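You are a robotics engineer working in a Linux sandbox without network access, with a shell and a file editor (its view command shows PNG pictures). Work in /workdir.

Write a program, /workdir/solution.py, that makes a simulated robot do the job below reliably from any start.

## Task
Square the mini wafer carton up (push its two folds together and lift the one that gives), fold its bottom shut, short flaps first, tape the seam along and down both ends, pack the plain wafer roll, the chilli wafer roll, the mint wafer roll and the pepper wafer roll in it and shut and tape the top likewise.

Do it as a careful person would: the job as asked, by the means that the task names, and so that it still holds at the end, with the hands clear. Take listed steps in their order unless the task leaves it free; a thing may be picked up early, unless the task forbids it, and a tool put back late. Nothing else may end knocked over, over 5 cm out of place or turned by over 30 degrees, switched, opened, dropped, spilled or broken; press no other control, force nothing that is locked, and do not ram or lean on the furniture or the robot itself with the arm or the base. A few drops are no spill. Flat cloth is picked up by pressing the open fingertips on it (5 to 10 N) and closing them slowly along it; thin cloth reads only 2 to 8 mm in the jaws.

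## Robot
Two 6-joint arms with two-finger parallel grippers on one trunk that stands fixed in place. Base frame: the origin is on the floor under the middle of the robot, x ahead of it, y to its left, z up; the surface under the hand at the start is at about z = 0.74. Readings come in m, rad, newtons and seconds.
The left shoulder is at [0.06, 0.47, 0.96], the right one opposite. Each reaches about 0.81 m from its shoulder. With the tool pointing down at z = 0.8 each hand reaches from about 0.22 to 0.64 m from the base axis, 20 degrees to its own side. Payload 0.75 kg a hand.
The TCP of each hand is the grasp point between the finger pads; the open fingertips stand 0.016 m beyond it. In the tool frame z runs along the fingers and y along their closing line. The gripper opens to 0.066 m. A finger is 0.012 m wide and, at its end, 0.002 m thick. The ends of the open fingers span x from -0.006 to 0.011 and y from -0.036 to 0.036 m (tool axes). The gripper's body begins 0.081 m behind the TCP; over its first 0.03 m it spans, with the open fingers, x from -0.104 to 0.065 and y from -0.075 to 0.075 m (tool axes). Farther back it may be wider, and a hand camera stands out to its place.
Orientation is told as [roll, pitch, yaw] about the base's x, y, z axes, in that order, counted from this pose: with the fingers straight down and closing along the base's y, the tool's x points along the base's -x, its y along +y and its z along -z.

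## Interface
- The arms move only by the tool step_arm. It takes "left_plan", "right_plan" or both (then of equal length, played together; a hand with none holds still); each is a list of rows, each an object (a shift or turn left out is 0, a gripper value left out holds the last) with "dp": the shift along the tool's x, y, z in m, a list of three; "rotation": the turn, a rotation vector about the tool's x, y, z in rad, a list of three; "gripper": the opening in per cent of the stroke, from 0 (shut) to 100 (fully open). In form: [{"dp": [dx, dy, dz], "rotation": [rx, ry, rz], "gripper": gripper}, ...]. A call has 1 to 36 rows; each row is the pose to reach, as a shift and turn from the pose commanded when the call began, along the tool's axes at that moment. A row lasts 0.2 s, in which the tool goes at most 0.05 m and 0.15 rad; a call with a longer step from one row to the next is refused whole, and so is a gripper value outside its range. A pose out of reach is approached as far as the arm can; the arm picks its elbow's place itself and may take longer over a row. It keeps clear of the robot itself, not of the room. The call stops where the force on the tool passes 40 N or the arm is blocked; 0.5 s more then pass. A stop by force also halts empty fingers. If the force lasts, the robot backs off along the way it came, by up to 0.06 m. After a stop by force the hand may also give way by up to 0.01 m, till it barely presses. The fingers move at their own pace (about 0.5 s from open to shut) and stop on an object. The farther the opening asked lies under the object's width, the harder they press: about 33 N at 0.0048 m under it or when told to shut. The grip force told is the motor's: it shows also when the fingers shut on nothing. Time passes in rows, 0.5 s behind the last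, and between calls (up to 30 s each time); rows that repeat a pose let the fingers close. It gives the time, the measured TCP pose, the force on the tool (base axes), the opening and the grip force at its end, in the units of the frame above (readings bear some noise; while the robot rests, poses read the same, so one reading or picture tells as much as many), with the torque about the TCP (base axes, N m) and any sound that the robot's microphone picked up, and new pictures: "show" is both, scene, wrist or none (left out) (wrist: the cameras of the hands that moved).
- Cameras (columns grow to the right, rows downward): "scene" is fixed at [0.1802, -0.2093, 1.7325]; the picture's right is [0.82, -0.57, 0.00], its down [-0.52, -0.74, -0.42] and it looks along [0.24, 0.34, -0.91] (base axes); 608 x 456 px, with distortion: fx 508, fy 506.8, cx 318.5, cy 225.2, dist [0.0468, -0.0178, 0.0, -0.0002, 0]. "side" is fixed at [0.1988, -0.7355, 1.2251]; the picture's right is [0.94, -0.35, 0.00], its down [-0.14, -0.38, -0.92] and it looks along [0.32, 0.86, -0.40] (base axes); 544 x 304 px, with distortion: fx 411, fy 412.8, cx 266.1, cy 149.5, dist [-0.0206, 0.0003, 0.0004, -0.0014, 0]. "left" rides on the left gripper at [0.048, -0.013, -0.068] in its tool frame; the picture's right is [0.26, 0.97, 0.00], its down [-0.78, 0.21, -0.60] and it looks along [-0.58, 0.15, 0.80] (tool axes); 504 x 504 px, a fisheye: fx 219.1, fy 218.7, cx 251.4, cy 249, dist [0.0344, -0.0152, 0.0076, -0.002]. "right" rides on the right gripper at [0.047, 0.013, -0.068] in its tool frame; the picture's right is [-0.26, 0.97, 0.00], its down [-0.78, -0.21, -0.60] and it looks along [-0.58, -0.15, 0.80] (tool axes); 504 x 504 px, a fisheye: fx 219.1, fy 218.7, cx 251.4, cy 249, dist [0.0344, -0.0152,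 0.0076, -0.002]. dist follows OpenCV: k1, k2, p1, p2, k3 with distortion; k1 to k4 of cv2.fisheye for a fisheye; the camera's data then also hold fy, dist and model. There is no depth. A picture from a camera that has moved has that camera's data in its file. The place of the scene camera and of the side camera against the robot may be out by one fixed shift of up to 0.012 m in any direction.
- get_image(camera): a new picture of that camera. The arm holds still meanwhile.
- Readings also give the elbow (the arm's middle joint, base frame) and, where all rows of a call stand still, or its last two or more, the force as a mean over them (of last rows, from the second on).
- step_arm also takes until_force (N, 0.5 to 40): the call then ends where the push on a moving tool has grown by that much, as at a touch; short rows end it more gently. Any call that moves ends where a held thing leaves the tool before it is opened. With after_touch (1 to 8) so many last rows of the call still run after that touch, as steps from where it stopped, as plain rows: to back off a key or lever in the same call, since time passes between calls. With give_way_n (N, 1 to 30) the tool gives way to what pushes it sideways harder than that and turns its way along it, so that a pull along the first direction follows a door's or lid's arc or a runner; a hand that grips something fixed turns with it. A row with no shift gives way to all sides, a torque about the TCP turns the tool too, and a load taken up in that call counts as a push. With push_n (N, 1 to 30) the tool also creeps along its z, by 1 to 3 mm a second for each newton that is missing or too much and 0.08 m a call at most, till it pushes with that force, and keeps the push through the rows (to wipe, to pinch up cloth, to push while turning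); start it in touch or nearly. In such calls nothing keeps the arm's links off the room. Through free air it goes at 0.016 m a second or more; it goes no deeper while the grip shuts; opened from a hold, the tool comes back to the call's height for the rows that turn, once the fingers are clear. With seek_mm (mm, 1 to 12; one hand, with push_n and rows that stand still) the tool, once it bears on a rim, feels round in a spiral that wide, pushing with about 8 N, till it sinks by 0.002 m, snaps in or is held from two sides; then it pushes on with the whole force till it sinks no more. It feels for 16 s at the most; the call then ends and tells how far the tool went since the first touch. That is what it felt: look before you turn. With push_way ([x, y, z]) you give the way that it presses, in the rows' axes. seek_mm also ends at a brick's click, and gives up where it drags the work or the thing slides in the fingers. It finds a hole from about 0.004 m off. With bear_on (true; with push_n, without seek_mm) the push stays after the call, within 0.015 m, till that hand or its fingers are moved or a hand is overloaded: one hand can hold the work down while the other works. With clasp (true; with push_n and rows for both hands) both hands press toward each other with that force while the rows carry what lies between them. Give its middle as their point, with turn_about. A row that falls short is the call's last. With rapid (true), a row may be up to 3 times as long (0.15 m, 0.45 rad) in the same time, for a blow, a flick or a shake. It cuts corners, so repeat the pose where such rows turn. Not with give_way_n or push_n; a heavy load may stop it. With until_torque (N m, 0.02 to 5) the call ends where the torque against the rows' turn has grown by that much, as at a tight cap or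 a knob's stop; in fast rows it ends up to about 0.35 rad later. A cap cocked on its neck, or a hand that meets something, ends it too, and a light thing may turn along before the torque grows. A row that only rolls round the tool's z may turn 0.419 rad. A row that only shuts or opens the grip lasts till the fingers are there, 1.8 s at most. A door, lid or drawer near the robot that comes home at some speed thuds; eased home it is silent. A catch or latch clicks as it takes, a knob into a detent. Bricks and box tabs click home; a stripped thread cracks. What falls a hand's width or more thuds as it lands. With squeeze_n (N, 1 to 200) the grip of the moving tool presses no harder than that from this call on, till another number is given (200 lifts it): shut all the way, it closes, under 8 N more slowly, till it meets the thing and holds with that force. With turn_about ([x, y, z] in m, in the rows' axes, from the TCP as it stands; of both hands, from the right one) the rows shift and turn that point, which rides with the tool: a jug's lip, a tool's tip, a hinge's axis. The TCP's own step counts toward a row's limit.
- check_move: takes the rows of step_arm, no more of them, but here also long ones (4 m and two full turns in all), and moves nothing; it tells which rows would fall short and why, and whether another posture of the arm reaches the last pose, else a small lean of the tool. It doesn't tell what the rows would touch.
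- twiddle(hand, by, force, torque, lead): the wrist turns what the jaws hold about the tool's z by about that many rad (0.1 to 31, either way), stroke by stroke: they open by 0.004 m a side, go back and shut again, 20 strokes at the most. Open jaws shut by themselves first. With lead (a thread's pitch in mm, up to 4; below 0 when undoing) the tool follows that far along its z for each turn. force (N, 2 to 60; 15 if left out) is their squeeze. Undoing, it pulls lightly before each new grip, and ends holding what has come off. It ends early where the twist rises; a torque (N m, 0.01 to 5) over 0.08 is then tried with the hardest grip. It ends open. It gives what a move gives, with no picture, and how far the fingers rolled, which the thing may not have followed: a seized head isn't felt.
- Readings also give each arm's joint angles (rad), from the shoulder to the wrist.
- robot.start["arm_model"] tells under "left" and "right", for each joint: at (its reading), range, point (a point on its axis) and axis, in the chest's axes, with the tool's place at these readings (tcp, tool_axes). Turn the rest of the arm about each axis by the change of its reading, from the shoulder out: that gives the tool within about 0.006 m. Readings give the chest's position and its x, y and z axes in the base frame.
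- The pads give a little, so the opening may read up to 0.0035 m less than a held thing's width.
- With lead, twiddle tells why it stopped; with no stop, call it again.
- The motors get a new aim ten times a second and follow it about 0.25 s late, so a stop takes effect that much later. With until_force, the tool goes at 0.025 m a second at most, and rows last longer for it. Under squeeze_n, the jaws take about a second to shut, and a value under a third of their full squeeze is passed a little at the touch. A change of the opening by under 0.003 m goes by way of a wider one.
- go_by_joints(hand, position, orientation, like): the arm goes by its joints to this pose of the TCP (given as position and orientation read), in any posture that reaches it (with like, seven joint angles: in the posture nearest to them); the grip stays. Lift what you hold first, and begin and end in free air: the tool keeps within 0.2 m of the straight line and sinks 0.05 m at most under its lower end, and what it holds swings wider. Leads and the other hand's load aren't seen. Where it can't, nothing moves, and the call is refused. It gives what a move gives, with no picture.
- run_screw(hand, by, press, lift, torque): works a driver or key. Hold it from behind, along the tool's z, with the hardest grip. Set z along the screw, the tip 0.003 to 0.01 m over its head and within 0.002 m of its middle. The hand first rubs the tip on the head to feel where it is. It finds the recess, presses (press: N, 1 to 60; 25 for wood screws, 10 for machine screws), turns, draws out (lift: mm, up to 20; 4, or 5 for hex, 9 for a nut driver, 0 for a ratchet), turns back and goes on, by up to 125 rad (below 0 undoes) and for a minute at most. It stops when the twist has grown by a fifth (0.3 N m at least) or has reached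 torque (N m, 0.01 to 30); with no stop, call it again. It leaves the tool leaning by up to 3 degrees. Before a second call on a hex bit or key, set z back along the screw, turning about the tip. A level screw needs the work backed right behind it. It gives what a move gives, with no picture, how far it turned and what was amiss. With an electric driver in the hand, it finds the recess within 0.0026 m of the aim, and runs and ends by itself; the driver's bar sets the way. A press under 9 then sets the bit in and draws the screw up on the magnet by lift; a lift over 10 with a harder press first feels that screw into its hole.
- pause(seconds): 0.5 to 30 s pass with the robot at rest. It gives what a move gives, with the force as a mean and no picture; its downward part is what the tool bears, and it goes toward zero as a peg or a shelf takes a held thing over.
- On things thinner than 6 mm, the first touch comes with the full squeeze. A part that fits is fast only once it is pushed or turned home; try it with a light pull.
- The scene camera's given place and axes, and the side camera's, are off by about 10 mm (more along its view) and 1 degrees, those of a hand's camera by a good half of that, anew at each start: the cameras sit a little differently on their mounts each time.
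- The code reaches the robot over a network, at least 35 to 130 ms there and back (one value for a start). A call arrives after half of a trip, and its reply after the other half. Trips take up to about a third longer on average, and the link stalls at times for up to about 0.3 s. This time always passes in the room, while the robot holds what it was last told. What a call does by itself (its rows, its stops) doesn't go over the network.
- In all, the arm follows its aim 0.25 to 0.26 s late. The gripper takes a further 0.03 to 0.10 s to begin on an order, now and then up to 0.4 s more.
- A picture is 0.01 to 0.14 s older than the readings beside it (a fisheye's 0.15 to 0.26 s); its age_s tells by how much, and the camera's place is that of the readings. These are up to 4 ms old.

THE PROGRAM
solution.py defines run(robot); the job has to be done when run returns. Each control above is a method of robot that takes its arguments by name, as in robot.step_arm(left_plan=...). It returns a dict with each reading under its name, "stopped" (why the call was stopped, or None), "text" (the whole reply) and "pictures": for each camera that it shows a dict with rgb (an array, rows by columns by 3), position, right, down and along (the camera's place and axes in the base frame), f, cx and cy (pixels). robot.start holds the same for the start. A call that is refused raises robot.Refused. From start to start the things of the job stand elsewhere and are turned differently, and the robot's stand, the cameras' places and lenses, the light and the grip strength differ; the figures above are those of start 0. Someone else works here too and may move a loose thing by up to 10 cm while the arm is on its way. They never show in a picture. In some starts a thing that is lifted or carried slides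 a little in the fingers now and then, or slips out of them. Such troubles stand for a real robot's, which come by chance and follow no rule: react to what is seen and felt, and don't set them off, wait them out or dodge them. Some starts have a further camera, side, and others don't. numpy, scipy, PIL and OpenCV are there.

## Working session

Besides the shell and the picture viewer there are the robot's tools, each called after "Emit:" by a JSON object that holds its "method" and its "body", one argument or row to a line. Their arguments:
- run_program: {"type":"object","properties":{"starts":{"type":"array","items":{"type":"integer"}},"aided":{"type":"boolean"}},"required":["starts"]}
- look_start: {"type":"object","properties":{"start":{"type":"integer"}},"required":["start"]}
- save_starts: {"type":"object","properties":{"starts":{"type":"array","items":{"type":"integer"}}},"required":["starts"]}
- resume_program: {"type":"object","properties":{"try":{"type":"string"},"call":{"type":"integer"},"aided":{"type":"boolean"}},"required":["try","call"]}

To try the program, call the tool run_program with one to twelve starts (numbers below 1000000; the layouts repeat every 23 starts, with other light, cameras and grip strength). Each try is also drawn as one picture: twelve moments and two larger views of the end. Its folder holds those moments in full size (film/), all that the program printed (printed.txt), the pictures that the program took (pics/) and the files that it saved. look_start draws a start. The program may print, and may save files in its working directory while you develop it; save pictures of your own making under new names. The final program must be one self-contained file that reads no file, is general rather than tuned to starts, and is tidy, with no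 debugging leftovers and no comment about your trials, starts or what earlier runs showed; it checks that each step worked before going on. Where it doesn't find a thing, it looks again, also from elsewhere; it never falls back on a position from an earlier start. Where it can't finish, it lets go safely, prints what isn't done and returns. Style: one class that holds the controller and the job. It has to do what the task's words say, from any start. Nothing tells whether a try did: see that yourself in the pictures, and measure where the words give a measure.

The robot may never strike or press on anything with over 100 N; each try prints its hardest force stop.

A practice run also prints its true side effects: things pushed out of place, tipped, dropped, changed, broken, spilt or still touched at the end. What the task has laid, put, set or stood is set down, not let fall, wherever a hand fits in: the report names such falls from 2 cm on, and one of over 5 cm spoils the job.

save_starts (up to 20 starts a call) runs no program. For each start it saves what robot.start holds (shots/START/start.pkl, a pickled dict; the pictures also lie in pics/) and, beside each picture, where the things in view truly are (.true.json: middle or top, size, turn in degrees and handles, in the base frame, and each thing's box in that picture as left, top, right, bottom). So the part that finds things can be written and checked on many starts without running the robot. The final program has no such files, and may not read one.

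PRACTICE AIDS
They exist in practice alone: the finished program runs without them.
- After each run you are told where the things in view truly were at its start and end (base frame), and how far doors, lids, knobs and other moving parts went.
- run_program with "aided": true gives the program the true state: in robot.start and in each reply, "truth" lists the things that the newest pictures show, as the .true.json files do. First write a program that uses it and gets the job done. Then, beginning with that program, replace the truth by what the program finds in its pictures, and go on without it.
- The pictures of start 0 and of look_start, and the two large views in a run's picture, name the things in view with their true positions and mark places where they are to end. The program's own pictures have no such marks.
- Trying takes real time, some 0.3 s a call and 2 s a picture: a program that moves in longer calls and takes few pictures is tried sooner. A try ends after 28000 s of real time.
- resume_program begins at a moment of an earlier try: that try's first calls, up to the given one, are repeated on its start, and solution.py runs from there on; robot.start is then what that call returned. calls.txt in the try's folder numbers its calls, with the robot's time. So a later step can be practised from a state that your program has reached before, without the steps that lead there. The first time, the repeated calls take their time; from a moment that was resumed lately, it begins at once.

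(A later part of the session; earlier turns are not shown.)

View /workdir/tmp/sc6.png

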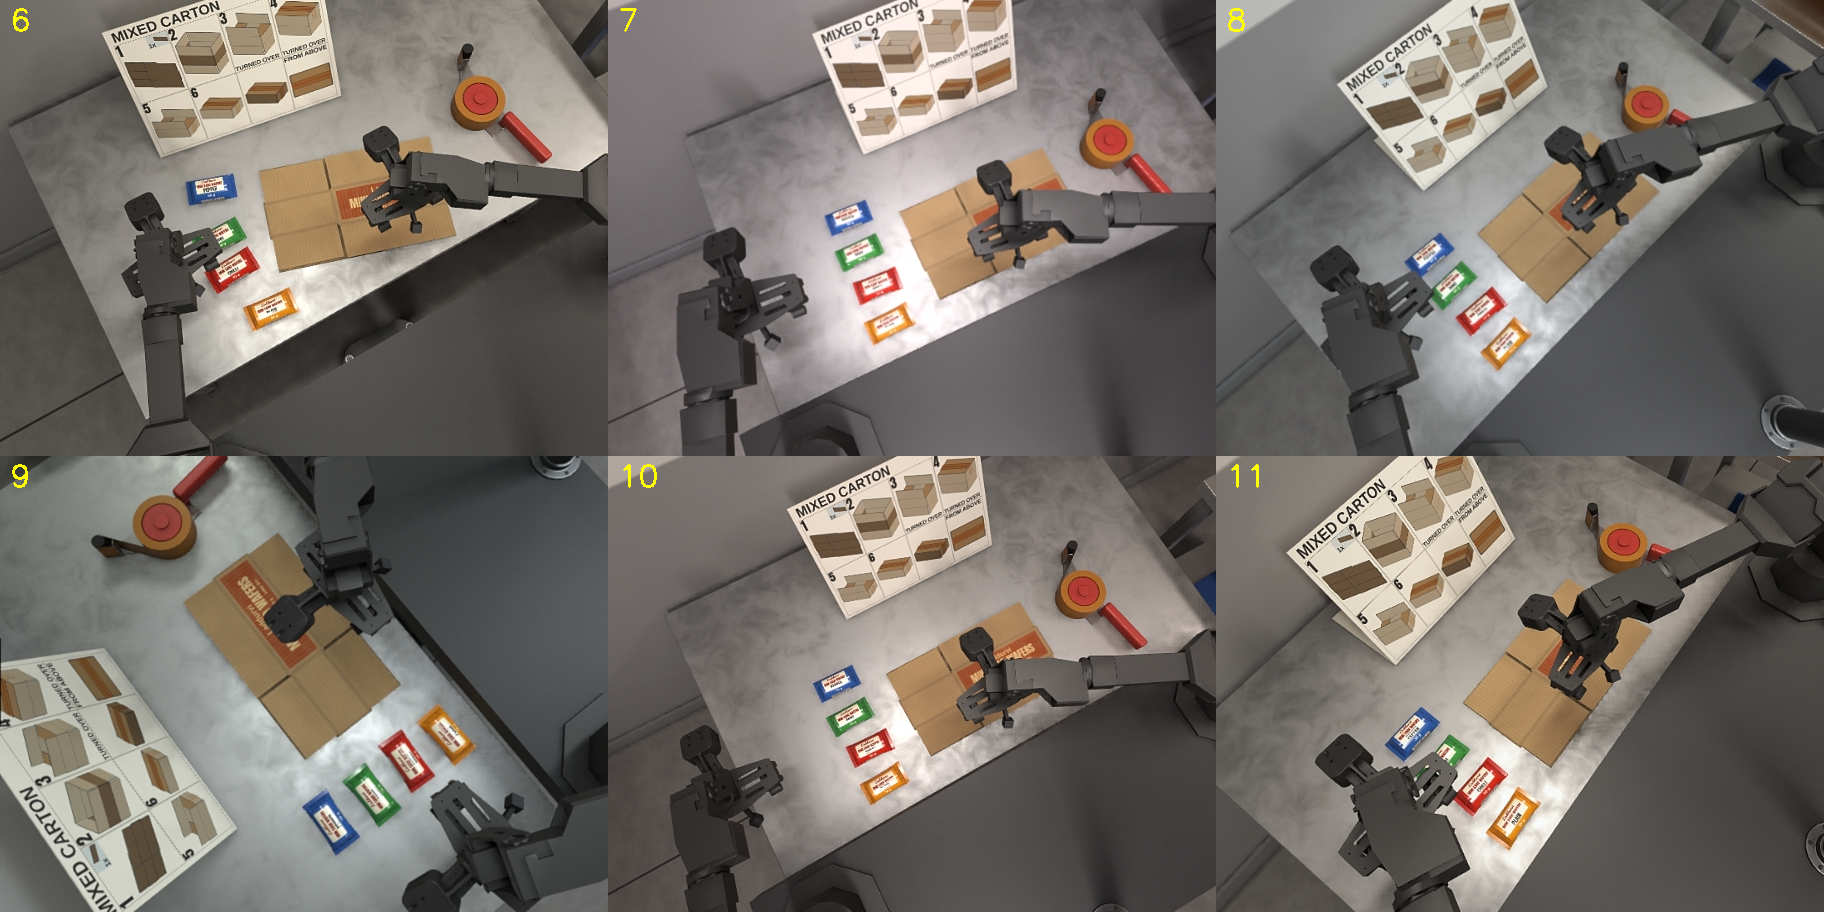

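View /workdir/tmp/sc12.png

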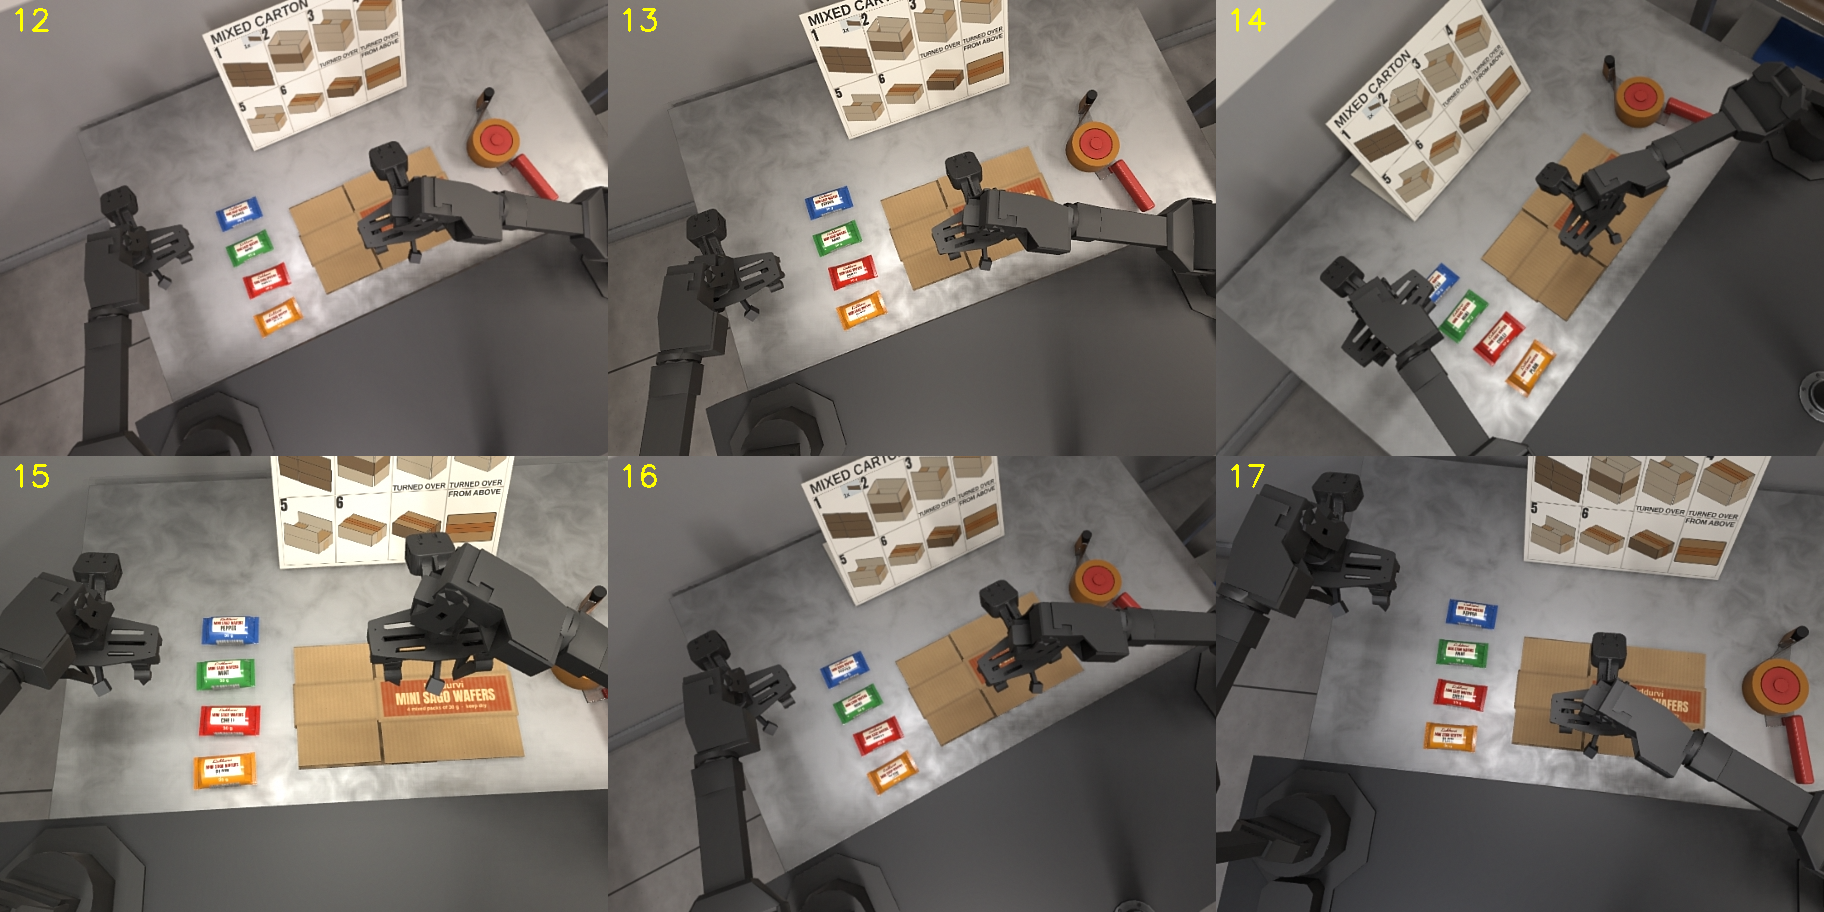

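View /workdir/tmp/sc18.png

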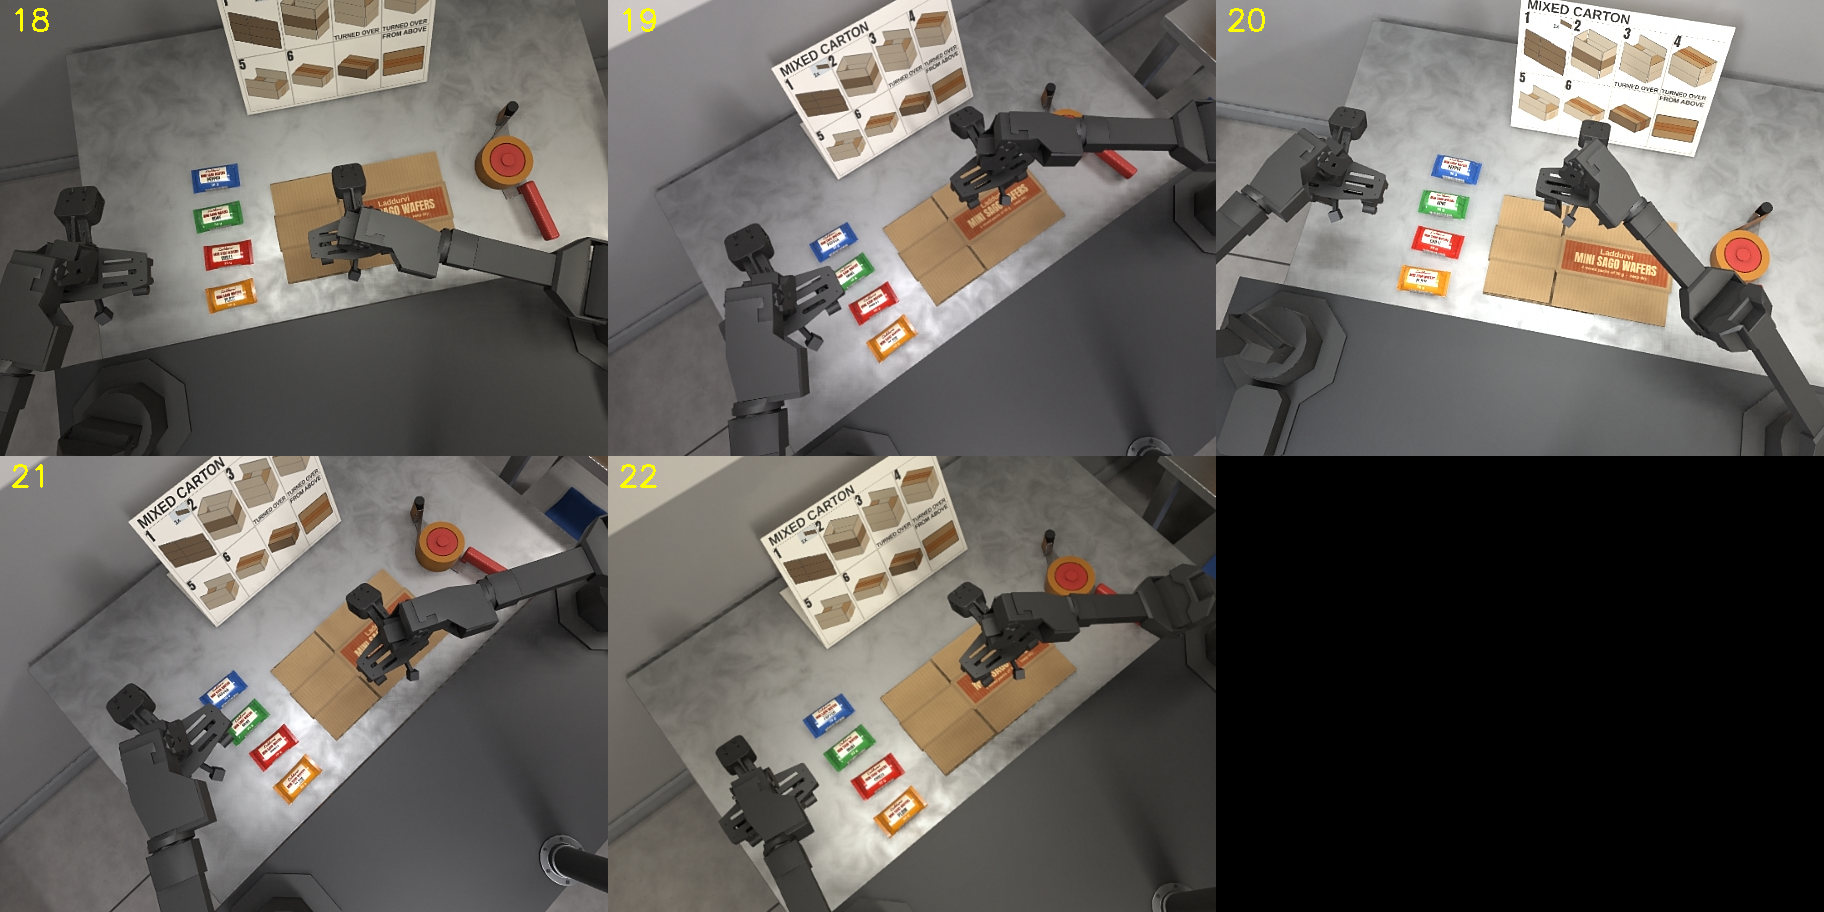

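```bash
cd /workdir; python3 -c "
import json,glob
for i in range(23):
    T={}
    for f in glob.glob(f'shots/{i}/pics/*.true.json'):
        for t in json.load(open(f))['things']: T.setdefault(t['name'],t)
    g=lambda n:(T[n]['centre'],T[n].get('yaw')) if n in T else None
    print(i,g('mini wafer carton'),g('red tape gun'),g('carton leaflet'),g('pepper wafer roll'),[n for n in T if 'wafer' not in n and 'gun' not in n and 'leaflet' not in n])
"
mkdir -p dev; cat > dev/lib.py <<'E'
import math, time, json, pickle, os
import numpy as np, cv2
from scipy.spatial.transform import Rotation as Rot, Slerp
np.set_printoptions(precision=4, suppress=True, linewidth=160)
R0 = np.diag([-1.0, 1.0, -1.0])
def rpy(r, p, y): return Rot.from_euler('xyz', [r, p, y]).as_matrix() @ R0
def rpyd(r, p, y): return rpy(*np.radians([r, p, y]))
def to_rpy(R): return Rot.from_matrix(R @ R0.T).as_euler('xyz')
def unit(v): v = np.array(v, float); return v / np.linalg.norm(v)
def frame(z, x=None, y=None):
    z = unit(z)
    if x is not None:
        x = unit(np.array(x, float) - z * np.dot(x, z)); y = np.cross(z, x)
    else:
        y = unit(np.array(y, float) - z * np.dot(y, z)); x = np.cross(y, z)
    return np.column_stack([x, y, z])
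def rv(R): return Rot.from_matrix(R).as_rotvec()
def rot(v): return Rot.from_rotvec(np.array(v, float)).as_matrix()
HANDS = ('left', 'right')
class X:
    def __init__(s, robot):
        s.r = robot; s.last = robot.start; s.n = 0
        s.cmd = {h: s.meas(h) for h in HANDS}
    def meas(s, h): return np.array(s.last[h + '_position']), rpy(*s.last[h + '_orientation'])
    def sync(s, h): s.cmd[h] = s.meas(h)
    def rep(s, tag=''):
        L = s.last; o = f"[{L['time']:.1f}] {tag} stop={L['stopped']}"
        for h in HANDS:
            p, R = s.meas(h); cp, cR = s.cmd[h]
            o += f"\n   {h[0]} p={p} e={np.round((p-cp)*1000,1)} eR={np.round(np.degrees(rv(R@cR.T)),1)} F={L[h+'_wrist_force']} g={L[h+'_finger_gap']}/{L[h+'_finger_force']}"
        extra = [l for l in L['text'].split('\n') if l and not l.startswith(('left_', 'right_', 'chest', 'time'))]
        if extra: o += '\n   T: ' + ' | '.join(extra)[:600]
        print(o)
    def path(s, paths, grip=None, tag='', **kw):
        """paths: {hand: [(p,R[,g]),...]} one entry per row"""
        n = max(len(v) for v in paths.values())
        for a in range(0, n, 36):
            args = {}
            for h, P in paths.items():
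                P = list(P) + [P[-1]] * (n - len(P)); p0, Ra = s.cmd[h]; rows = []
                for e in P[a:a + 36]:
                    row = {'dp': [float(v) for v in Ra.T @ (e[0] - p0)], 'rotation': [float(v) for v in rv(Ra.T @ e[1])]}
                    if len(e) > 2 and e[2] is not None: row['gripper'] = float(e[2])
                    rows.append(row)
                args[h + '_plan'] = rows; s.cmd[h] = (np.array(e[0]), e[1])
            s.last = s.r.step_arm(**args, **kw); s.n += 1
            if s.last['stopped']:
                s.rep(tag)
                for h in paths: s.sync(h)
                return s.last
        if tag: s.rep(tag)
        return s.last
    def line(s, a, b, n):
        w = rv(b[1] @ a[1].T)
        return [(a[0] + (b[0] - a[0]) * k / n, rot(w * k / n) @ a[1]) for k in range(1, n + 1)]
    def go(s, left=None, right=None, v=0.04, w=0.13, gl=None, gr=None, hold=0, tag='', **kw):
        """each target: (p,R) or list of them; None entries keep"""
        T = {}
        for h, t, g in (('left', left, gl), ('right', right, gr)):
            if t is None and g is None: continue
            if t is None: t = (None, None)
            if isinstance(t, tuple): t = [t]
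            cur = s.cmd[h]; L = []
            for e in t:
                cur = (cur[0] if e[0] is None else np.array(e[0], float), cur[1] if e[1] is None else e[1]); L.append(cur)
            T[h] = L
        m = max(len(L) for L in T.values()); P = {h: [] for h in T}; cur = {h: s.cmd[h] for h in T}
        for k in range(m):
            nx = {h: L[min(k, len(L) - 1)] for h, L in T.items()}
            n = max(max(1, math.ceil(np.linalg.norm(nx[h][0] - cur[h][0]) / v), math.ceil(np.linalg.norm(rv(nx[h][1] @ cur[h][1].T)) / w)) for h in T)
            for h in T: P[h] += s.line(cur[h], nx[h], n)
            cur = nx
        for h, g in (('left', gl), ('right', gr)):
            if h in P: P[h] = [(p, R, g) for p, R in P[h] + [P[h][-1]] * hold]
        return s.path(P, tag=tag, **kw)
    def joints(s, h, p, R, like=None, tag=''):
        kw = {} if like is None else {'like': [float(v) for v in like]}
        s.last = s.r.go_by_joints(hand=h, position=[float(v) for v in p], orientation=[float(v) for v in to_rpy(R)], **kw)
        s.cmd[h] = (np.array(p, float), R); s.n += 1
        if tag: s.rep(tag)
    def pic(s, *cams):
        out = {}
        for c in cams:
            r = s.r.get_image(camera=c); s.n += 1; out[c] = r['pictures'][c]; s.img = r
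        return out
    def truth(s, key='', cam='scene'):
        r = s.r.get_image(camera=cam); s.n += 1; T = r.get('truth', []); T = T['things'] if isinstance(T, dict) else T
        o = []
        for t in T:
            n = t['name'].replace('mini wafer carton', 'C')
            if 'now' in t: o.append(f"{n[2:]}={t['now']}")
            elif 'roll' not in n or key == 'all': o.append(f"\n     {n}: " + str({k: v for k, v in t.items() if k not in ('name', 'box')}) + '\n    ')
        print('   TRUTH', ' '.join(o)); return {t['name']: t for t in T}
E
cat > dev/mk.sh <<'E'
#!/bin/bash
cd /workdir; cat dev/lib.py "$@" > solution.py; python3 -m py_compile solution.py
E
chmod +x dev/mk.sh
cat > dev/e1.py <<'E'
def run(robot):
    x = X(robot)
    print([m for m in dir(robot) if not m.startswith('_')])
    x.go(right=([0.33,-0.36,0.93], rpyd(0,0,0)), left=([0.33,0.3,0.95],rpyd(0,0,0)), tag='a', hold=2)
    print(x.last['text']); print(x.last.keys())
    x.pic('right'); print(x.img.keys(), x.img['text'])
    x.truth()
    x.go(right=([0.44,-0.36,0.86], rpyd(0,0,0)), tag='b', hold=2); x.pic('right','side')
    x.go(right=([0.33,-0.38,0.86], rpyd(0,0,0)), tag='c', hold=2); x.pic('right')
    x.go(right=([0.42,-0.41,0.84], rpyd(20,0,70)), tag='d', hold=2); x.pic('right')
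    x.go(right=([0.42,-0.41,0.9], rpyd(0,0,0)), tag='e', hold=2)
    x.go(right=([0.45,-0.29,0.84], rpyd(0,0,-90)), tag='f', hold=2); x.pic('right')
    x.go(right=([0.35,-0.29,0.84], rpyd(0,0,-90)), tag='g', hold=2); x.pic('right')
    x.go(right=([0.45,-0.2,0.95], rpyd(0,0,0)), tag='h', hold=2)
    x.go(right=([0.56,-0.08,0.95], rpyd(0,-20,0)), tag='i', hold=2); x.pic('right','scene')
E
dev/mk.sh dev/e1.py
```

```text
0 None None None ([0.518, 0.318, 0.765], -118.0) []
1 ([0.432, 0.033, 0.742], -88.0) ([0.434, -0.326, 0.769], 10.0) None ([0.559, 0.294, 0.765], -103.0) []
2 ([0.383, 0.056, 0.742], -93.0) None None ([0.571, 0.319, 0.765], -104.0) []
3 ([0.481, 0.055, 0.742], -95.0) None None ([0.549, 0.288, 0.765], -95.0) []
4 ([0.409, 0.062, 0.742], -86.0) None ([0.748, -0.096, 0.873], -97.0) ([0.575, 0.256, 0.765], -118.0) []
5 ([0.28, 0.056, 0.742], -79.0) None None ([0.524, 0.305, 0.765], -82.0) []
6 ([0.478, 0.049, 0.742], -107.0) ([0.484, -0.376, 0.769], 10.0) None ([0.626, 0.236, 0.765], -108.0) []
7 ([0.365, 0.032, 0.742], -90.0) None None ([0.508, 0.262, 0.765], -92.0) []
8 ([0.365, 0.032, 0.742], -90.0) ([0.384, -0.376, 0.769], 10.0) None ([0.508, 0.262, 0.765], -92.0) []
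9 ([0.365, 0.032, 0.742], -90.0) None None ([0.508, 0.262, 0.765], -92.0) []
10 ([0.365, 0.032, 0.742], -90.0) None None ([0.508, 0.262, 0.765], -92.0) []
11 ([0.365, 0.032, 0.742], -90.0) None None ([0.508, 0.262, 0.765], -92.0) []
12 ([0.365, 0.032, 0.742], -90.0) None None ([0.508, 0.262, 0.765], -92.0) []
13 ([0.365, 0.032, 0.742], -90.0) None None ([0.508, 0.262, 0.765], -92.0) []
14 ([0.365, 0.032, 0.742], -90.0) None None ([0.508, 0.262, 0.765], -92.0) []
15 ([0.365, 0.032, 0.742], -90.0) None None ([0.508, 0.262, 0.765], -92.0) []
16 ([0.365, 0.032, 0.742], -90.0) None None ([0.508, 0.262, 0.765], -92.0) []
17 ([0.365, 0.032, 0.742], -90.0) None None ([0.508, 0.262, 0.765], -92.0) []
18 ([0.365, 0.032, 0.742], -90.0) None None ([0.508, 0.262, 0.765], -92.0) []
19 ([0.365, 0.032, 0.742], -90.0) ([0.384, -0.376, 0.769], 10.0) ([0.744, -0.04, 0.873], -90.0) ([0.508, 0.262, 0.765], -92.0) []
20 ([0.365, 0.032, 0.742], -90.0) None None ([0.508, 0.262, 0.765], -92.0) []
21 ([0.365, 0.032, 0.742], -90.0) ([0.384, -0.376, 0.769], 10.0) None ([0.508, 0.262, 0.765], -92.0) []
22 ([0.365, 0.032, 0.742], -90.0) None None ([0.508, 0.262, 0.765], -92.0) []
```

Emit:
{"method": "run_program", "body": {
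  "starts": [7],
  "aided": true
}}

```text
start 7: the program ran to its end; ended at 24 s after 19 calls; force stops 0; side effects: none; picture: runs/003_start7/film.png
truly, at the start (base frame, m): mini wafer carton middle [0.365, 0.032, 0.742], turned -90.0 degrees; plain wafer roll middle [0.25, 0.27, 0.765], turned -88.0 degrees; mini wafer carton inside top [0.33, 0.032, 0.816], turned -90.0 degrees; chilli wafer roll middle [0.336, 0.262, 0.765], turned -93.0 degrees; mint wafer roll middle [0.422, 0.27, 0.765], turned -89.0 degrees; pepper wafer roll middle [0.508, 0.262, 0.765], turned -92.0 degrees; mini wafer carton front bottom flap middle [0.287, 0.032, 0.742], turned to 0.0 degrees (shut 90.0, open 0.0); mini wafer carton left bottom flap middle [0.291, 0.08, 0.748], turned to 0.0 degrees (shut 90.0, open 0.0); mini wafer carton left wall middle [0.365, 0.08, 0.748], turned to 2.0 degrees (shut 90.0, open 0.0); mini wafer carton back bottom flap middle [0.287, -0.112, 0.751], turned to 0.0 degrees (shut 90.0, open 0.0); mini wafer carton back wall middle [0.365, -0.112, 0.751], turned to 178.0 degrees (shut 90.0, open 0.0); mini wafer carton front top flap middle [0.443, 0.032, 0.742], turned to 0.0 degrees (shut 90.0, open 0.0); mini wafer carton left top flap middle [0.439, 0.08, 0.748], turned to 0.0 degrees (shut 90.0, open 0.0); mini wafer carton right bottom flap middle [0.291, -0.16, 0.744], turned to -0.0 degrees (shut 90.0, open 0.0); mini wafer carton right wall middle [0.365, -0.16, 0.744], turned to 2.0 degrees (shut 90.0, open 0.0); mini wafer carton back top flap middle [0.443, -0.112, 0.751], turned to 0.0 degrees (shut 90.0, open 0.0)
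truly, at the end (base frame, m): mini wafer carton middle [0.365, 0.032, 0.742], turned -90.0 degrees; plain wafer roll middle [0.25, 0.27, 0.765], turned -88.0 degrees; mini wafer carton inside top [0.33, 0.032, 0.816], turned -90.0 degrees; chilli wafer roll middle [0.336, 0.262, 0.765], turned -93.0 degrees; mint wafer roll middle [0.422, 0.27, 0.765], turned -89.0 degrees; pepper wafer roll middle [0.508, 0.262, 0.765], turned -92.0 degrees; carton leaflet middle [0.744, -0.04, 0.873], turned -90.0 degrees; mini wafer carton back top flap middle [0.443, -0.112, 0.751], turned to 0.0 degrees (shut 90.0, open 0.0); mini wafer carton right top flap middle [0.439, -0.16, 0.744], turned to -0.0 degrees (shut 90.0, open 0.0); mini wafer carton front top flap middle [0.443, 0.032, 0.742], turned to 0.0 degrees (shut 90.0, open 0.0); mini wafer carton back wall middle [0.365, -0.112, 0.751], turned to 178.0 degrees (shut 90.0, open 0.0); mini wafer carton left top flap middle [0.439, 0.08, 0.748], turned to 0.0 degrees (shut 90.0, open 0.0); mini wafer carton right wall middle [0.365, -0.16, 0.744], turned to 2.0 degrees (shut 90.0, open 0.0); mini wafer carton left wall middle [0.365, 0.08, 0.748], turned to 2.0 degrees (shut 90.0, open 0.0); mini wafer carton left bottom flap middle [0.291, 0.08, 0.748], turned to 0.0 degrees (shut 90.0, open 0.0); mini wafer carton back bottom flap middle [0.287, -0.112, 0.751], turned to 0.0 degrees (shut 90.0, open 0.0)
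truly, parts that move: mini wafer carton front bottom flap turns from 90 (shut) to 0 (open) degrees: 0 at the start, 0 to 0 on the way, 0 at the end; mini wafer carton left bottom flap turns from 90 (shut) to 0 (open) degrees: 0 at the start, 0 to 0 on the way, 0 at the end; mini wafer carton left wall turns from 90 (shut) to 0 (open) degrees: 2 at the start, 2 to 2 on the way, 2 at the end; mini wafer carton back bottom flap turns from 90 (shut) to 0 (open) degrees: 0 at the start, 0 to 0 on the way, 0 at the end; mini wafer carton back wall turns from 90 (shut) to 0 (open) degrees: 178 at the start, 178 to 178 on the way, 178 at the end; mini wafer carton front top flap turns from 90 (shut) to 0 (open) degrees: 0 at the start, 0 to 0 on the way, 0 at the end; mini wafer carton left top flap turns from 90 (shut) to 0 (open) degrees: 0 at the start, 0 to 0 on the way, 0 at the end; mini wafer carton right bottom flap turns from 90 (shut) to 0 (open) degrees: -0 at the start, -0 to -0 on the way, -0 at the end
09, 0.769]]}
     right wall=2.0 right bottom flap=-0.0 right top flap=-0.0 back wall=178.0 back bottom flap=0.0 left wall=2.0 left bottom flap=0.0 back top flap=0.0 left top flap=0.0
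[5.0] b stop=None
   l p=[0.3302 0.3007 0.9523] e=[0.2 0.7 2.3] eR=[-0.  -0.4 -0. ] F=[-0.6, 0.3, 1.7] g=0.066/0.3
   r p=[ 0.4366 -0.3602  0.8614] e=[-3.4 -0.2  1.4] eR=[0.8 0.5 0.1] F=[-3.9, -0.9, 0.1] g=0.066/0.0
   T: right joints allow a turn about the tool's z of: [2.793, -3.316]
[6.8] c stop=None
   l p=[0.3302 0.3006 0.9521] e=[0.2 0.6 2.1] eR=[-0.  -0.3 -0. ] F=[0.0, 0.8, 1.4] g=0.066/0.0
   r p=[ 0.329  -0.3791  0.8559] e=[-1.   0.9 -4.1] eR=[0.6 1.  0.1] F=[2.9, -0.1, -0.2] g=0.066/0.0
   T: right joints allow a turn about the tool's z of: [2.618, -3.316]
[9.9] d stop=None
   l p=[0.33   0.3007 0.9517] e=[0.  0.7 1.7] eR=[-0.  -0.3 -0. ] F=[-0.8, 1.3, 1.4] g=0.066/0.2
   r p=[ 0.4162 -0.4062  0.8398] e=[-3.8  3.8 -0.2] eR=[ 1.5  0.1 -0.2] F=[-3.8, -0.1, 0.2] g=0.066/0.1
   T: right joints allow a turn about the tool's z of: [4.189, -1.745]
[12.9] e stop=None
   l p=[0.3299 0.3007 0.9515] e=[-0.1  0.7  1.5] eR=[-0.  -0.3 -0. ] F=[-0.7, 1.5, 1.0] g=0.066/0.0
   r p=[ 0.4195 -0.408   0.8929] e=[-0.5  2.  -7.1] eR=[ 1.2  1.4 -0. ] F=[4.3, 0.4, -0.8] g=0.066/0.0
   T: right joints allow a turn about the tool's z of: [2.793, -3.142]
[16.5] f stop=None
   l p=[0.3299 0.3007 0.9512] e=[-0.1  0.7  1.2] eR=[ 0.1 -0.3  0. ] F=[-1.1, -0.2, 0.9] g=0.066/0.0
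   r p=[ 0.4486 -0.2891  0.8424] e=[-1.4  0.9  2.4] eR=[ 1.1 -0.  -0.3] F=[-1.0, -0.4, 0.8] g=0.066/0.0
   T: right joints allow a turn about the tool's z of: [1.047, -5.061]
[18.3] g stop=None
   l p=[0.33   0.3007 0.9511] e=[0.  0.7 1.1] eR=[ 0.1 -0.3  0. ] F=[-0.7, 0.3, 0.6] g=0.066/0.0
   r p=[ 0.3494 -0.2891  0.8331] e=[-0.6  0.9 -6.9] eR=[ 0.2  1.1 -0. ] F=[3.0, 1.6, -1.8] g=0.066/0.0
   T: right joints allow a turn about the tool's z of: [0.873, -5.061]
[22.0] h stop=None
   l p=[0.33   0.3007 0.9509] e=[0.  0.7 0.9] eR=[ 0.1 -0.3  0. ] F=[0.6, 0.3, 1.2] g=0.066/0.1
   r p=[ 0.4477 -0.2019  0.9527] e=[-2.3 -1.9  2.7] eR=[ 1.  -0.  -0.3] F=[-4.5, -3.3, -1.7] g=0.066/0.1
   T: right joints allow a turn about the tool's z of: [2.443, -3.665]
[24.1] i stop=None
   l p=[0.33   0.3007 0.9508] e=[0.  0.7 0.8] eR=[ 0.1 -0.2  0. ] F=[-0.3, 0.8, 0.6] g=0.066/0.1
   r p=[ 0.5594 -0.0802  0.9594] e=[-0.6 -0.2  9.4] eR=[ 1.7 -0.6 -0.2] F=[1.1, 0.3, 0.7] g=0.066/0.0
   T: right joints allow a turn about the tool's z of: [0.0, 0.0]
```

```bash
cd /workdir; ls runs/003_start7 runs/003_start7/pics; head -c 2500 runs/003_start7/printed.txt; cat runs/003_start7/calls.txt | head -5
cat > dev/m.py <<'E'
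#!/usr/bin/env python3
"""m.py out cols scale file[:x0,y0,x1,y1] ..."""
import sys,cv2,numpy as np,os
out,cols,sc=sys.argv[1],int(sys.argv[2]),float(sys.argv[3]); ims=[]
for a in sys.argv[4:]:
    f,_,c=a.partition(':'); im=cv2.imread(f)
    if c: x0,y0,x1,y1=map(int,c.split(',')); im=im[y0:y1,x0:x1]
    im=cv2.resize(im,None,fx=sc,fy=sc,interpolation=cv2.INTER_CUBIC if sc>1 else cv2.INTER_AREA)
    cv2.putText(im,os.path.basename(f)[:-4],(4,16),0,0.5,(0,255,255),1); ims.append(im)
h=max(i.shape[0] for i in ims);w=max(i.shape[1] for i in ims); rows=(len(ims)+cols-1)//cols
M=np.zeros((rows*h,cols*w,3),np.uint8)
for k,i in enumerate(ims): M[(k//cols)*h:(k//cols)*h+i.shape[0],(k%cols)*w:(k%cols)*w+i.shape[1]]=i
cv2.imwrite(out,M)
E
chmod +x dev/m.py; dev/m.py tmp/a.png 3 1.25 $(ls runs/003_start7/pics/*_right.png | sed -n 2,7p)
```

```text
runs/003_start7:
calls.txt
film
film.png
pics
printed.txt
solution.py

runs/003_start7/pics:
000_left.json
000_left.png
000_right.json
000_right.png
000_scene.json
000_scene.png
000_side.json
000_side.png
002_right.json
002_right.png
003_scene.json
003_scene.png
005_right.json
005_right.png
006_side.json
006_side.png
008_right.json
008_right.png
011_right.json
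011_right.png
015_right.json
015_right.png
017_right.json
017_right.png
021_right.json
021_right.png
022_scene.json
022_scene.png
['Refused', 'start']
[3.0] a stop=None
   l p=[0.3303 0.3007 0.9525] e=[0.3 0.7 2.5] eR=[-0.  -0.4 -0. ] F=[0.1, 1.6, 1.0] g=0.066/0.2
   r p=[ 0.3305 -0.3574  0.9259] e=[ 0.5  2.6 -4.1] eR=[0.5 0.9 0.1] F=[3.0, 2.3, 0.2] g=0.066/0.1
   T: left joints allow a turn about the tool's z of: [3.491, -2.443] | right joints allow a turn about the tool's z of: [2.618, -3.316]
time: 3.0
left_position: [0.3303, 0.3007, 0.9525]
left_orientation: [0.0, -0.007, 0.0]
left_wrist_force: [0.1, 1.6, 1.0]
left_mean force: [-0.5, 0.8, 0.94]
left_moment: [0.03, 0.08, -0.02]
left_finger_gap: 0.066
left_finger_force: 0.2
left_joint angles: [0.562, -0.068, 0.0, 2.018, -0.003, 1.185, 0.562]
left_elbow: [0.09, 0.4514, 1.2657]
right_position: [0.3305, -0.3574, 0.9259]
right_orientation: [0.009, 0.016, 0.002]
right_wrist_force: [3.0, 2.3, 0.2]
right_mean force: [3.24, 1.28, -0.21]
right_moment: [-0.01, 0.07, 0.05]
right_finger_gap: 0.066
right_finger_force: 0.1
right_joint angles: [0.384, -0.099, 0.0, 2.15, 0.016, 1.103, 0.374]
right_elbow: [0.0891, -0.4587, 1.2645]
left joints allow a turn about the tool's z of: [3.491, -2.443]
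right joints allow a turn about the tool's z of: [2.618, -3.316]
chest position: [0.0001, -0.0002, 0.9599]
chest axes: [[1.0, 0.0, 0.0], [0.0, 1.0, 0.0], [0.0, 0.0, 1.0]]
dict_keys(['stopped', 'text', 'time', 'left_position', 'left_orientation', 'left_wrist_force', 'left_mean force', 'left_moment', 'left_finger_gap', 'left_finger_force', 'left_joint angles', 'left_elbow', 'right_position', 'right_orientation', 'right_wrist_force', 'right_mean force', 'right_moment', 'right_finger_gap', 'right_finger_force', 'right_joint angles', 'right_elbow', "left joints allow a turn about the tool's z of", "right joints allow a turn about the tool's z of", 'chest position', 'chest axes', 'truth', 'pictures'])
dict_keys(['stopped', 'text', 'taken', 'truth', 'pictures']) taken
   TRUTH 
     C: {'centre': [0.365, 0.032, 0.742], 'size': [0.24, 0.081, 0.004], 'yaw': -90.0, 'tilt': 0, 'foot_top_z': [0.74, 0.743]}
     
     C inside: {'top': [0.33, 0.032, 0.816], 'size': [0.228, 0.133], 'yaw': -90.0}
     
     red tape gun: {'centre': [0.384, -0.376, 0.769], 'size': [0.307, 0.125, 0.058], 'yaw': 10.0, 'tilt': 0, 'foot_top_z': [0.74, 0.798], 'handles': [[0.295, -0.409, 0.769]]}
     right wall=2.0 right bottom flap=-0.0 right top flap=-0.0 back wall=178.0 back bottom flap=0.0 left wall=2.0 left bottom flap=0.0 back top flap=0.0 left top flap=0.0
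[5.0] b stop=None
   l p=[0.33021 3.0 s step_arm
2 3.1 s get_image
3 3.2 s get_image
4 5.0 s step_arm
5 5.1 s get_image
```

View /workdir/tmp/a.png

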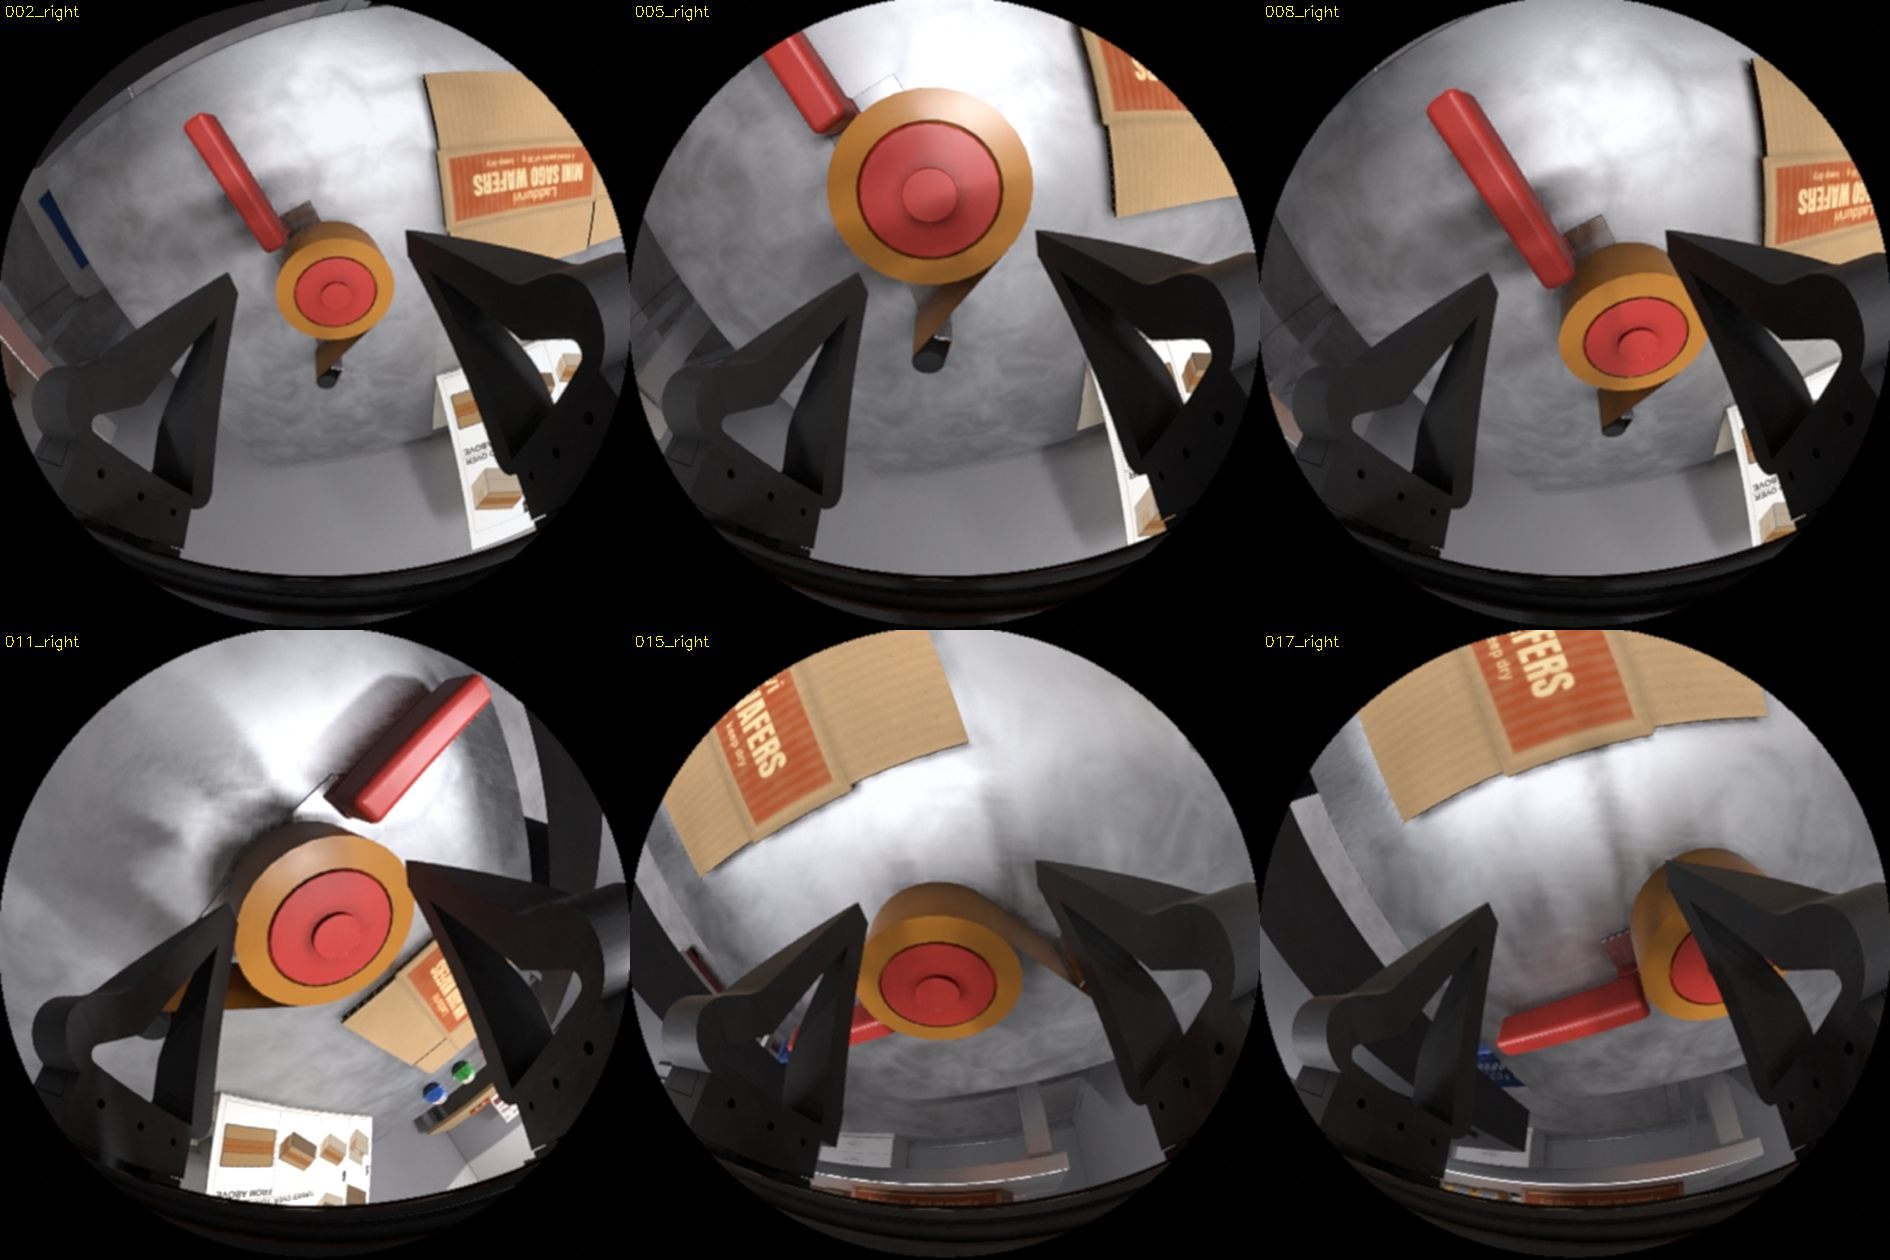

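```bash
cd /workdir; cat > dev/e1.py <<'E'
def run(robot):
    x = X(robot)
    x.go(right=([0.45,-0.36,0.93], rpyd(0,0,0)), left=([0.33,0.3,0.95],rpyd(0,0,0)), hold=2)
    x.go(right=([0.56,-0.375,0.84], rpyd(0,0,0)), hold=2); x.pic('right')
    x.go(right=([0.52,-0.365,0.83], rpyd(0,0,0)), hold=2); x.pic('right')
    x.go(right=([0.53,-0.36,0.84], rpyd(0,0,-90)), hold=2);
    x.go(right=([0.53,-0.32,0.84], rpyd(0,0,-90)), hold=2);
    x.go(right=([0.53,-0.32,0.785], rpyd(0,0,-90)), hold=2); x.pic('right')
    x.go(right=([0.53,-0.32,0.87], rpyd(0,0,-90)), hold=2);
    x.go(right=([0.54,-0.41,0.87], rpyd(0,0,90)), hold=2);
    x.go(right=([0.54,-0.41,0.785], rpyd(0,0,90)), hold=2); x.pic('right')
    x.go(right=([0.54,-0.41,0.87], rpyd(0,0,90)), hold=2);
    x.go(right=([0.58,-0.37,0.87], rpyd(0,0,170)), hold=2);
    x.go(right=([0.58,-0.37,0.785], rpyd(0,0,170)), hold=2); x.pic('right')
    x.go(right=([0.58,-0.37,0.9], rpyd(0,0,90)), hold=2);
    x.go(right=([0.45,-0.2,0.95], rpyd(0,0,0)), hold=2)
    x.go(right=([0.6,-0.04,0.90], rpyd(0,-15,0)), hold=2); x.pic('right')
E
dev/mk.sh dev/e1.py
```

```text
(no output)
```

Emit:
{"method": "run_program", "body": {
  "starts": [15]
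}}

```text
start 15: the program ran to its end; ended at 38 s after 21 calls; force stops 0; side effects: none; picture: runs/004_start15/film.png
truly, at the start (base frame, m): mini wafer carton middle [0.365, 0.032, 0.742], turned -90.0 degrees; plain wafer roll middle [0.25, 0.27, 0.765], turned -88.0 degrees; mini wafer carton inside top [0.33, 0.032, 0.816], turned -90.0 degrees; chilli wafer roll middle [0.336, 0.262, 0.765], turned -93.0 degrees; mint wafer roll middle [0.422, 0.27, 0.765], turned -89.0 degrees; pepper wafer roll middle [0.508, 0.262, 0.765], turned -92.0 degrees; mini wafer carton front bottom flap middle [0.287, 0.032, 0.742], turned to 0.0 degrees (shut 90.0, open 0.0); mini wafer carton back bottom flap middle [0.287, -0.112, 0.751], turned to 0.0 degrees (shut 90.0, open 0.0); mini wafer carton left bottom flap middle [0.291, 0.08, 0.748], turned to 0.0 degrees (shut 90.0, open 0.0); mini wafer carton back wall middle [0.365, -0.112, 0.751], turned to 178.0 degrees (shut 90.0, open 0.0); mini wafer carton left wall middle [0.365, 0.08, 0.748], turned to 2.0 degrees (shut 90.0, open 0.0); mini wafer carton front top flap middle [0.443, 0.032, 0.742], turned to 0.0 degrees (shut 90.0, open 0.0); mini wafer carton back top flap middle [0.443, -0.112, 0.751], turned to 0.0 degrees (shut 90.0, open 0.0); mini wafer carton left top flap middle [0.439, 0.08, 0.748], turned to 0.0 degrees (shut 90.0, open 0.0)
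truly, at the end (base frame, m): mini wafer carton middle [0.365, 0.032, 0.742], turned -90.0 degrees; plain wafer roll middle [0.25, 0.27, 0.765], turned -88.0 degrees; mini wafer carton inside top [0.33, 0.032, 0.816], turned -90.0 degrees; chilli wafer roll middle [0.336, 0.262, 0.765], turned -93.0 degrees; mint wafer roll middle [0.422, 0.27, 0.765], turned -89.0 degrees; pepper wafer roll middle [0.508, 0.262, 0.765], turned -92.0 degrees; mini wafer carton back top flap middle [0.443, -0.112, 0.751], turned to 0.0 degrees (shut 90.0, open 0.0); carton leaflet middle [0.744, -0.04, 0.873], turned -90.0 degrees; mini wafer carton front top flap middle [0.443, 0.032, 0.742], turned to 0.0 degrees (shut 90.0, open 0.0); mini wafer carton back wall middle [0.365, -0.112, 0.751], turned to 178.0 degrees (shut 90.0, open 0.0); mini wafer carton left top flap middle [0.439, 0.08, 0.748], turned to 0.0 degrees (shut 90.0, open 0.0); mini wafer carton left wall middle [0.365, 0.08, 0.748], turned to 2.0 degrees (shut 90.0, open 0.0); mini wafer carton left bottom flap middle [0.291, 0.08, 0.748], turned to 0.0 degrees (shut 90.0, open 0.0); mini wafer carton back bottom flap middle [0.287, -0.112, 0.751], turned to 0.0 degrees (shut 90.0, open 0.0); red tape gun middle [0.384, -0.376, 0.769], turned 10.0 degrees; mini wafer carton front bottom flap middle [0.287, 0.032, 0.742], turned to 0.0 degrees (shut 90.0, open 0.0)
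truly, parts that move: mini wafer carton front bottom flap turns from 90 (shut) to 0 (open) degrees: 0 at the start, 0 to 0 on the way, 0 at the end; mini wafer carton back bottom flap turns from 90 (shut) to 0 (open) degrees: 0 at the start, 0 to 0 on the way, 0 at the end; mini wafer carton left bottom flap turns from 90 (shut) to 0 (open) degrees: 0 at the start, 0 to 0 on the way, 0 at the end; mini wafer carton back wall turns from 90 (shut) to 0 (open) degrees: 178 at the start, 178 to 178 on the way, 178 at the end; mini wafer carton left wall turns from 90 (shut) to 0 (open) degrees: 2 at the start, 2 to 2 on the way, 2 at the end; mini wafer carton front top flap turns from 90 (shut) to 0 (open) degrees: 0 at the start, 0 to 0 on the way, 0 at the end; mini wafer carton back top flap turns from 90 (shut) to 0 (open) degrees: 0 at the start, 0 to 0 on the way, 0 at the end; mini wafer carton left top flap turns from 90 (shut) to 0 (open) degrees: 0 at the start, 0 to 0 on the way, 0 at the end
```

```bash
cd /workdir; F=($(ls runs/004_start15/pics/*_right.png | sed -n 2,7p)); dev/m.py tmp/a.png 3 1.25 ${F[@]}
```

```text
(no output)
```

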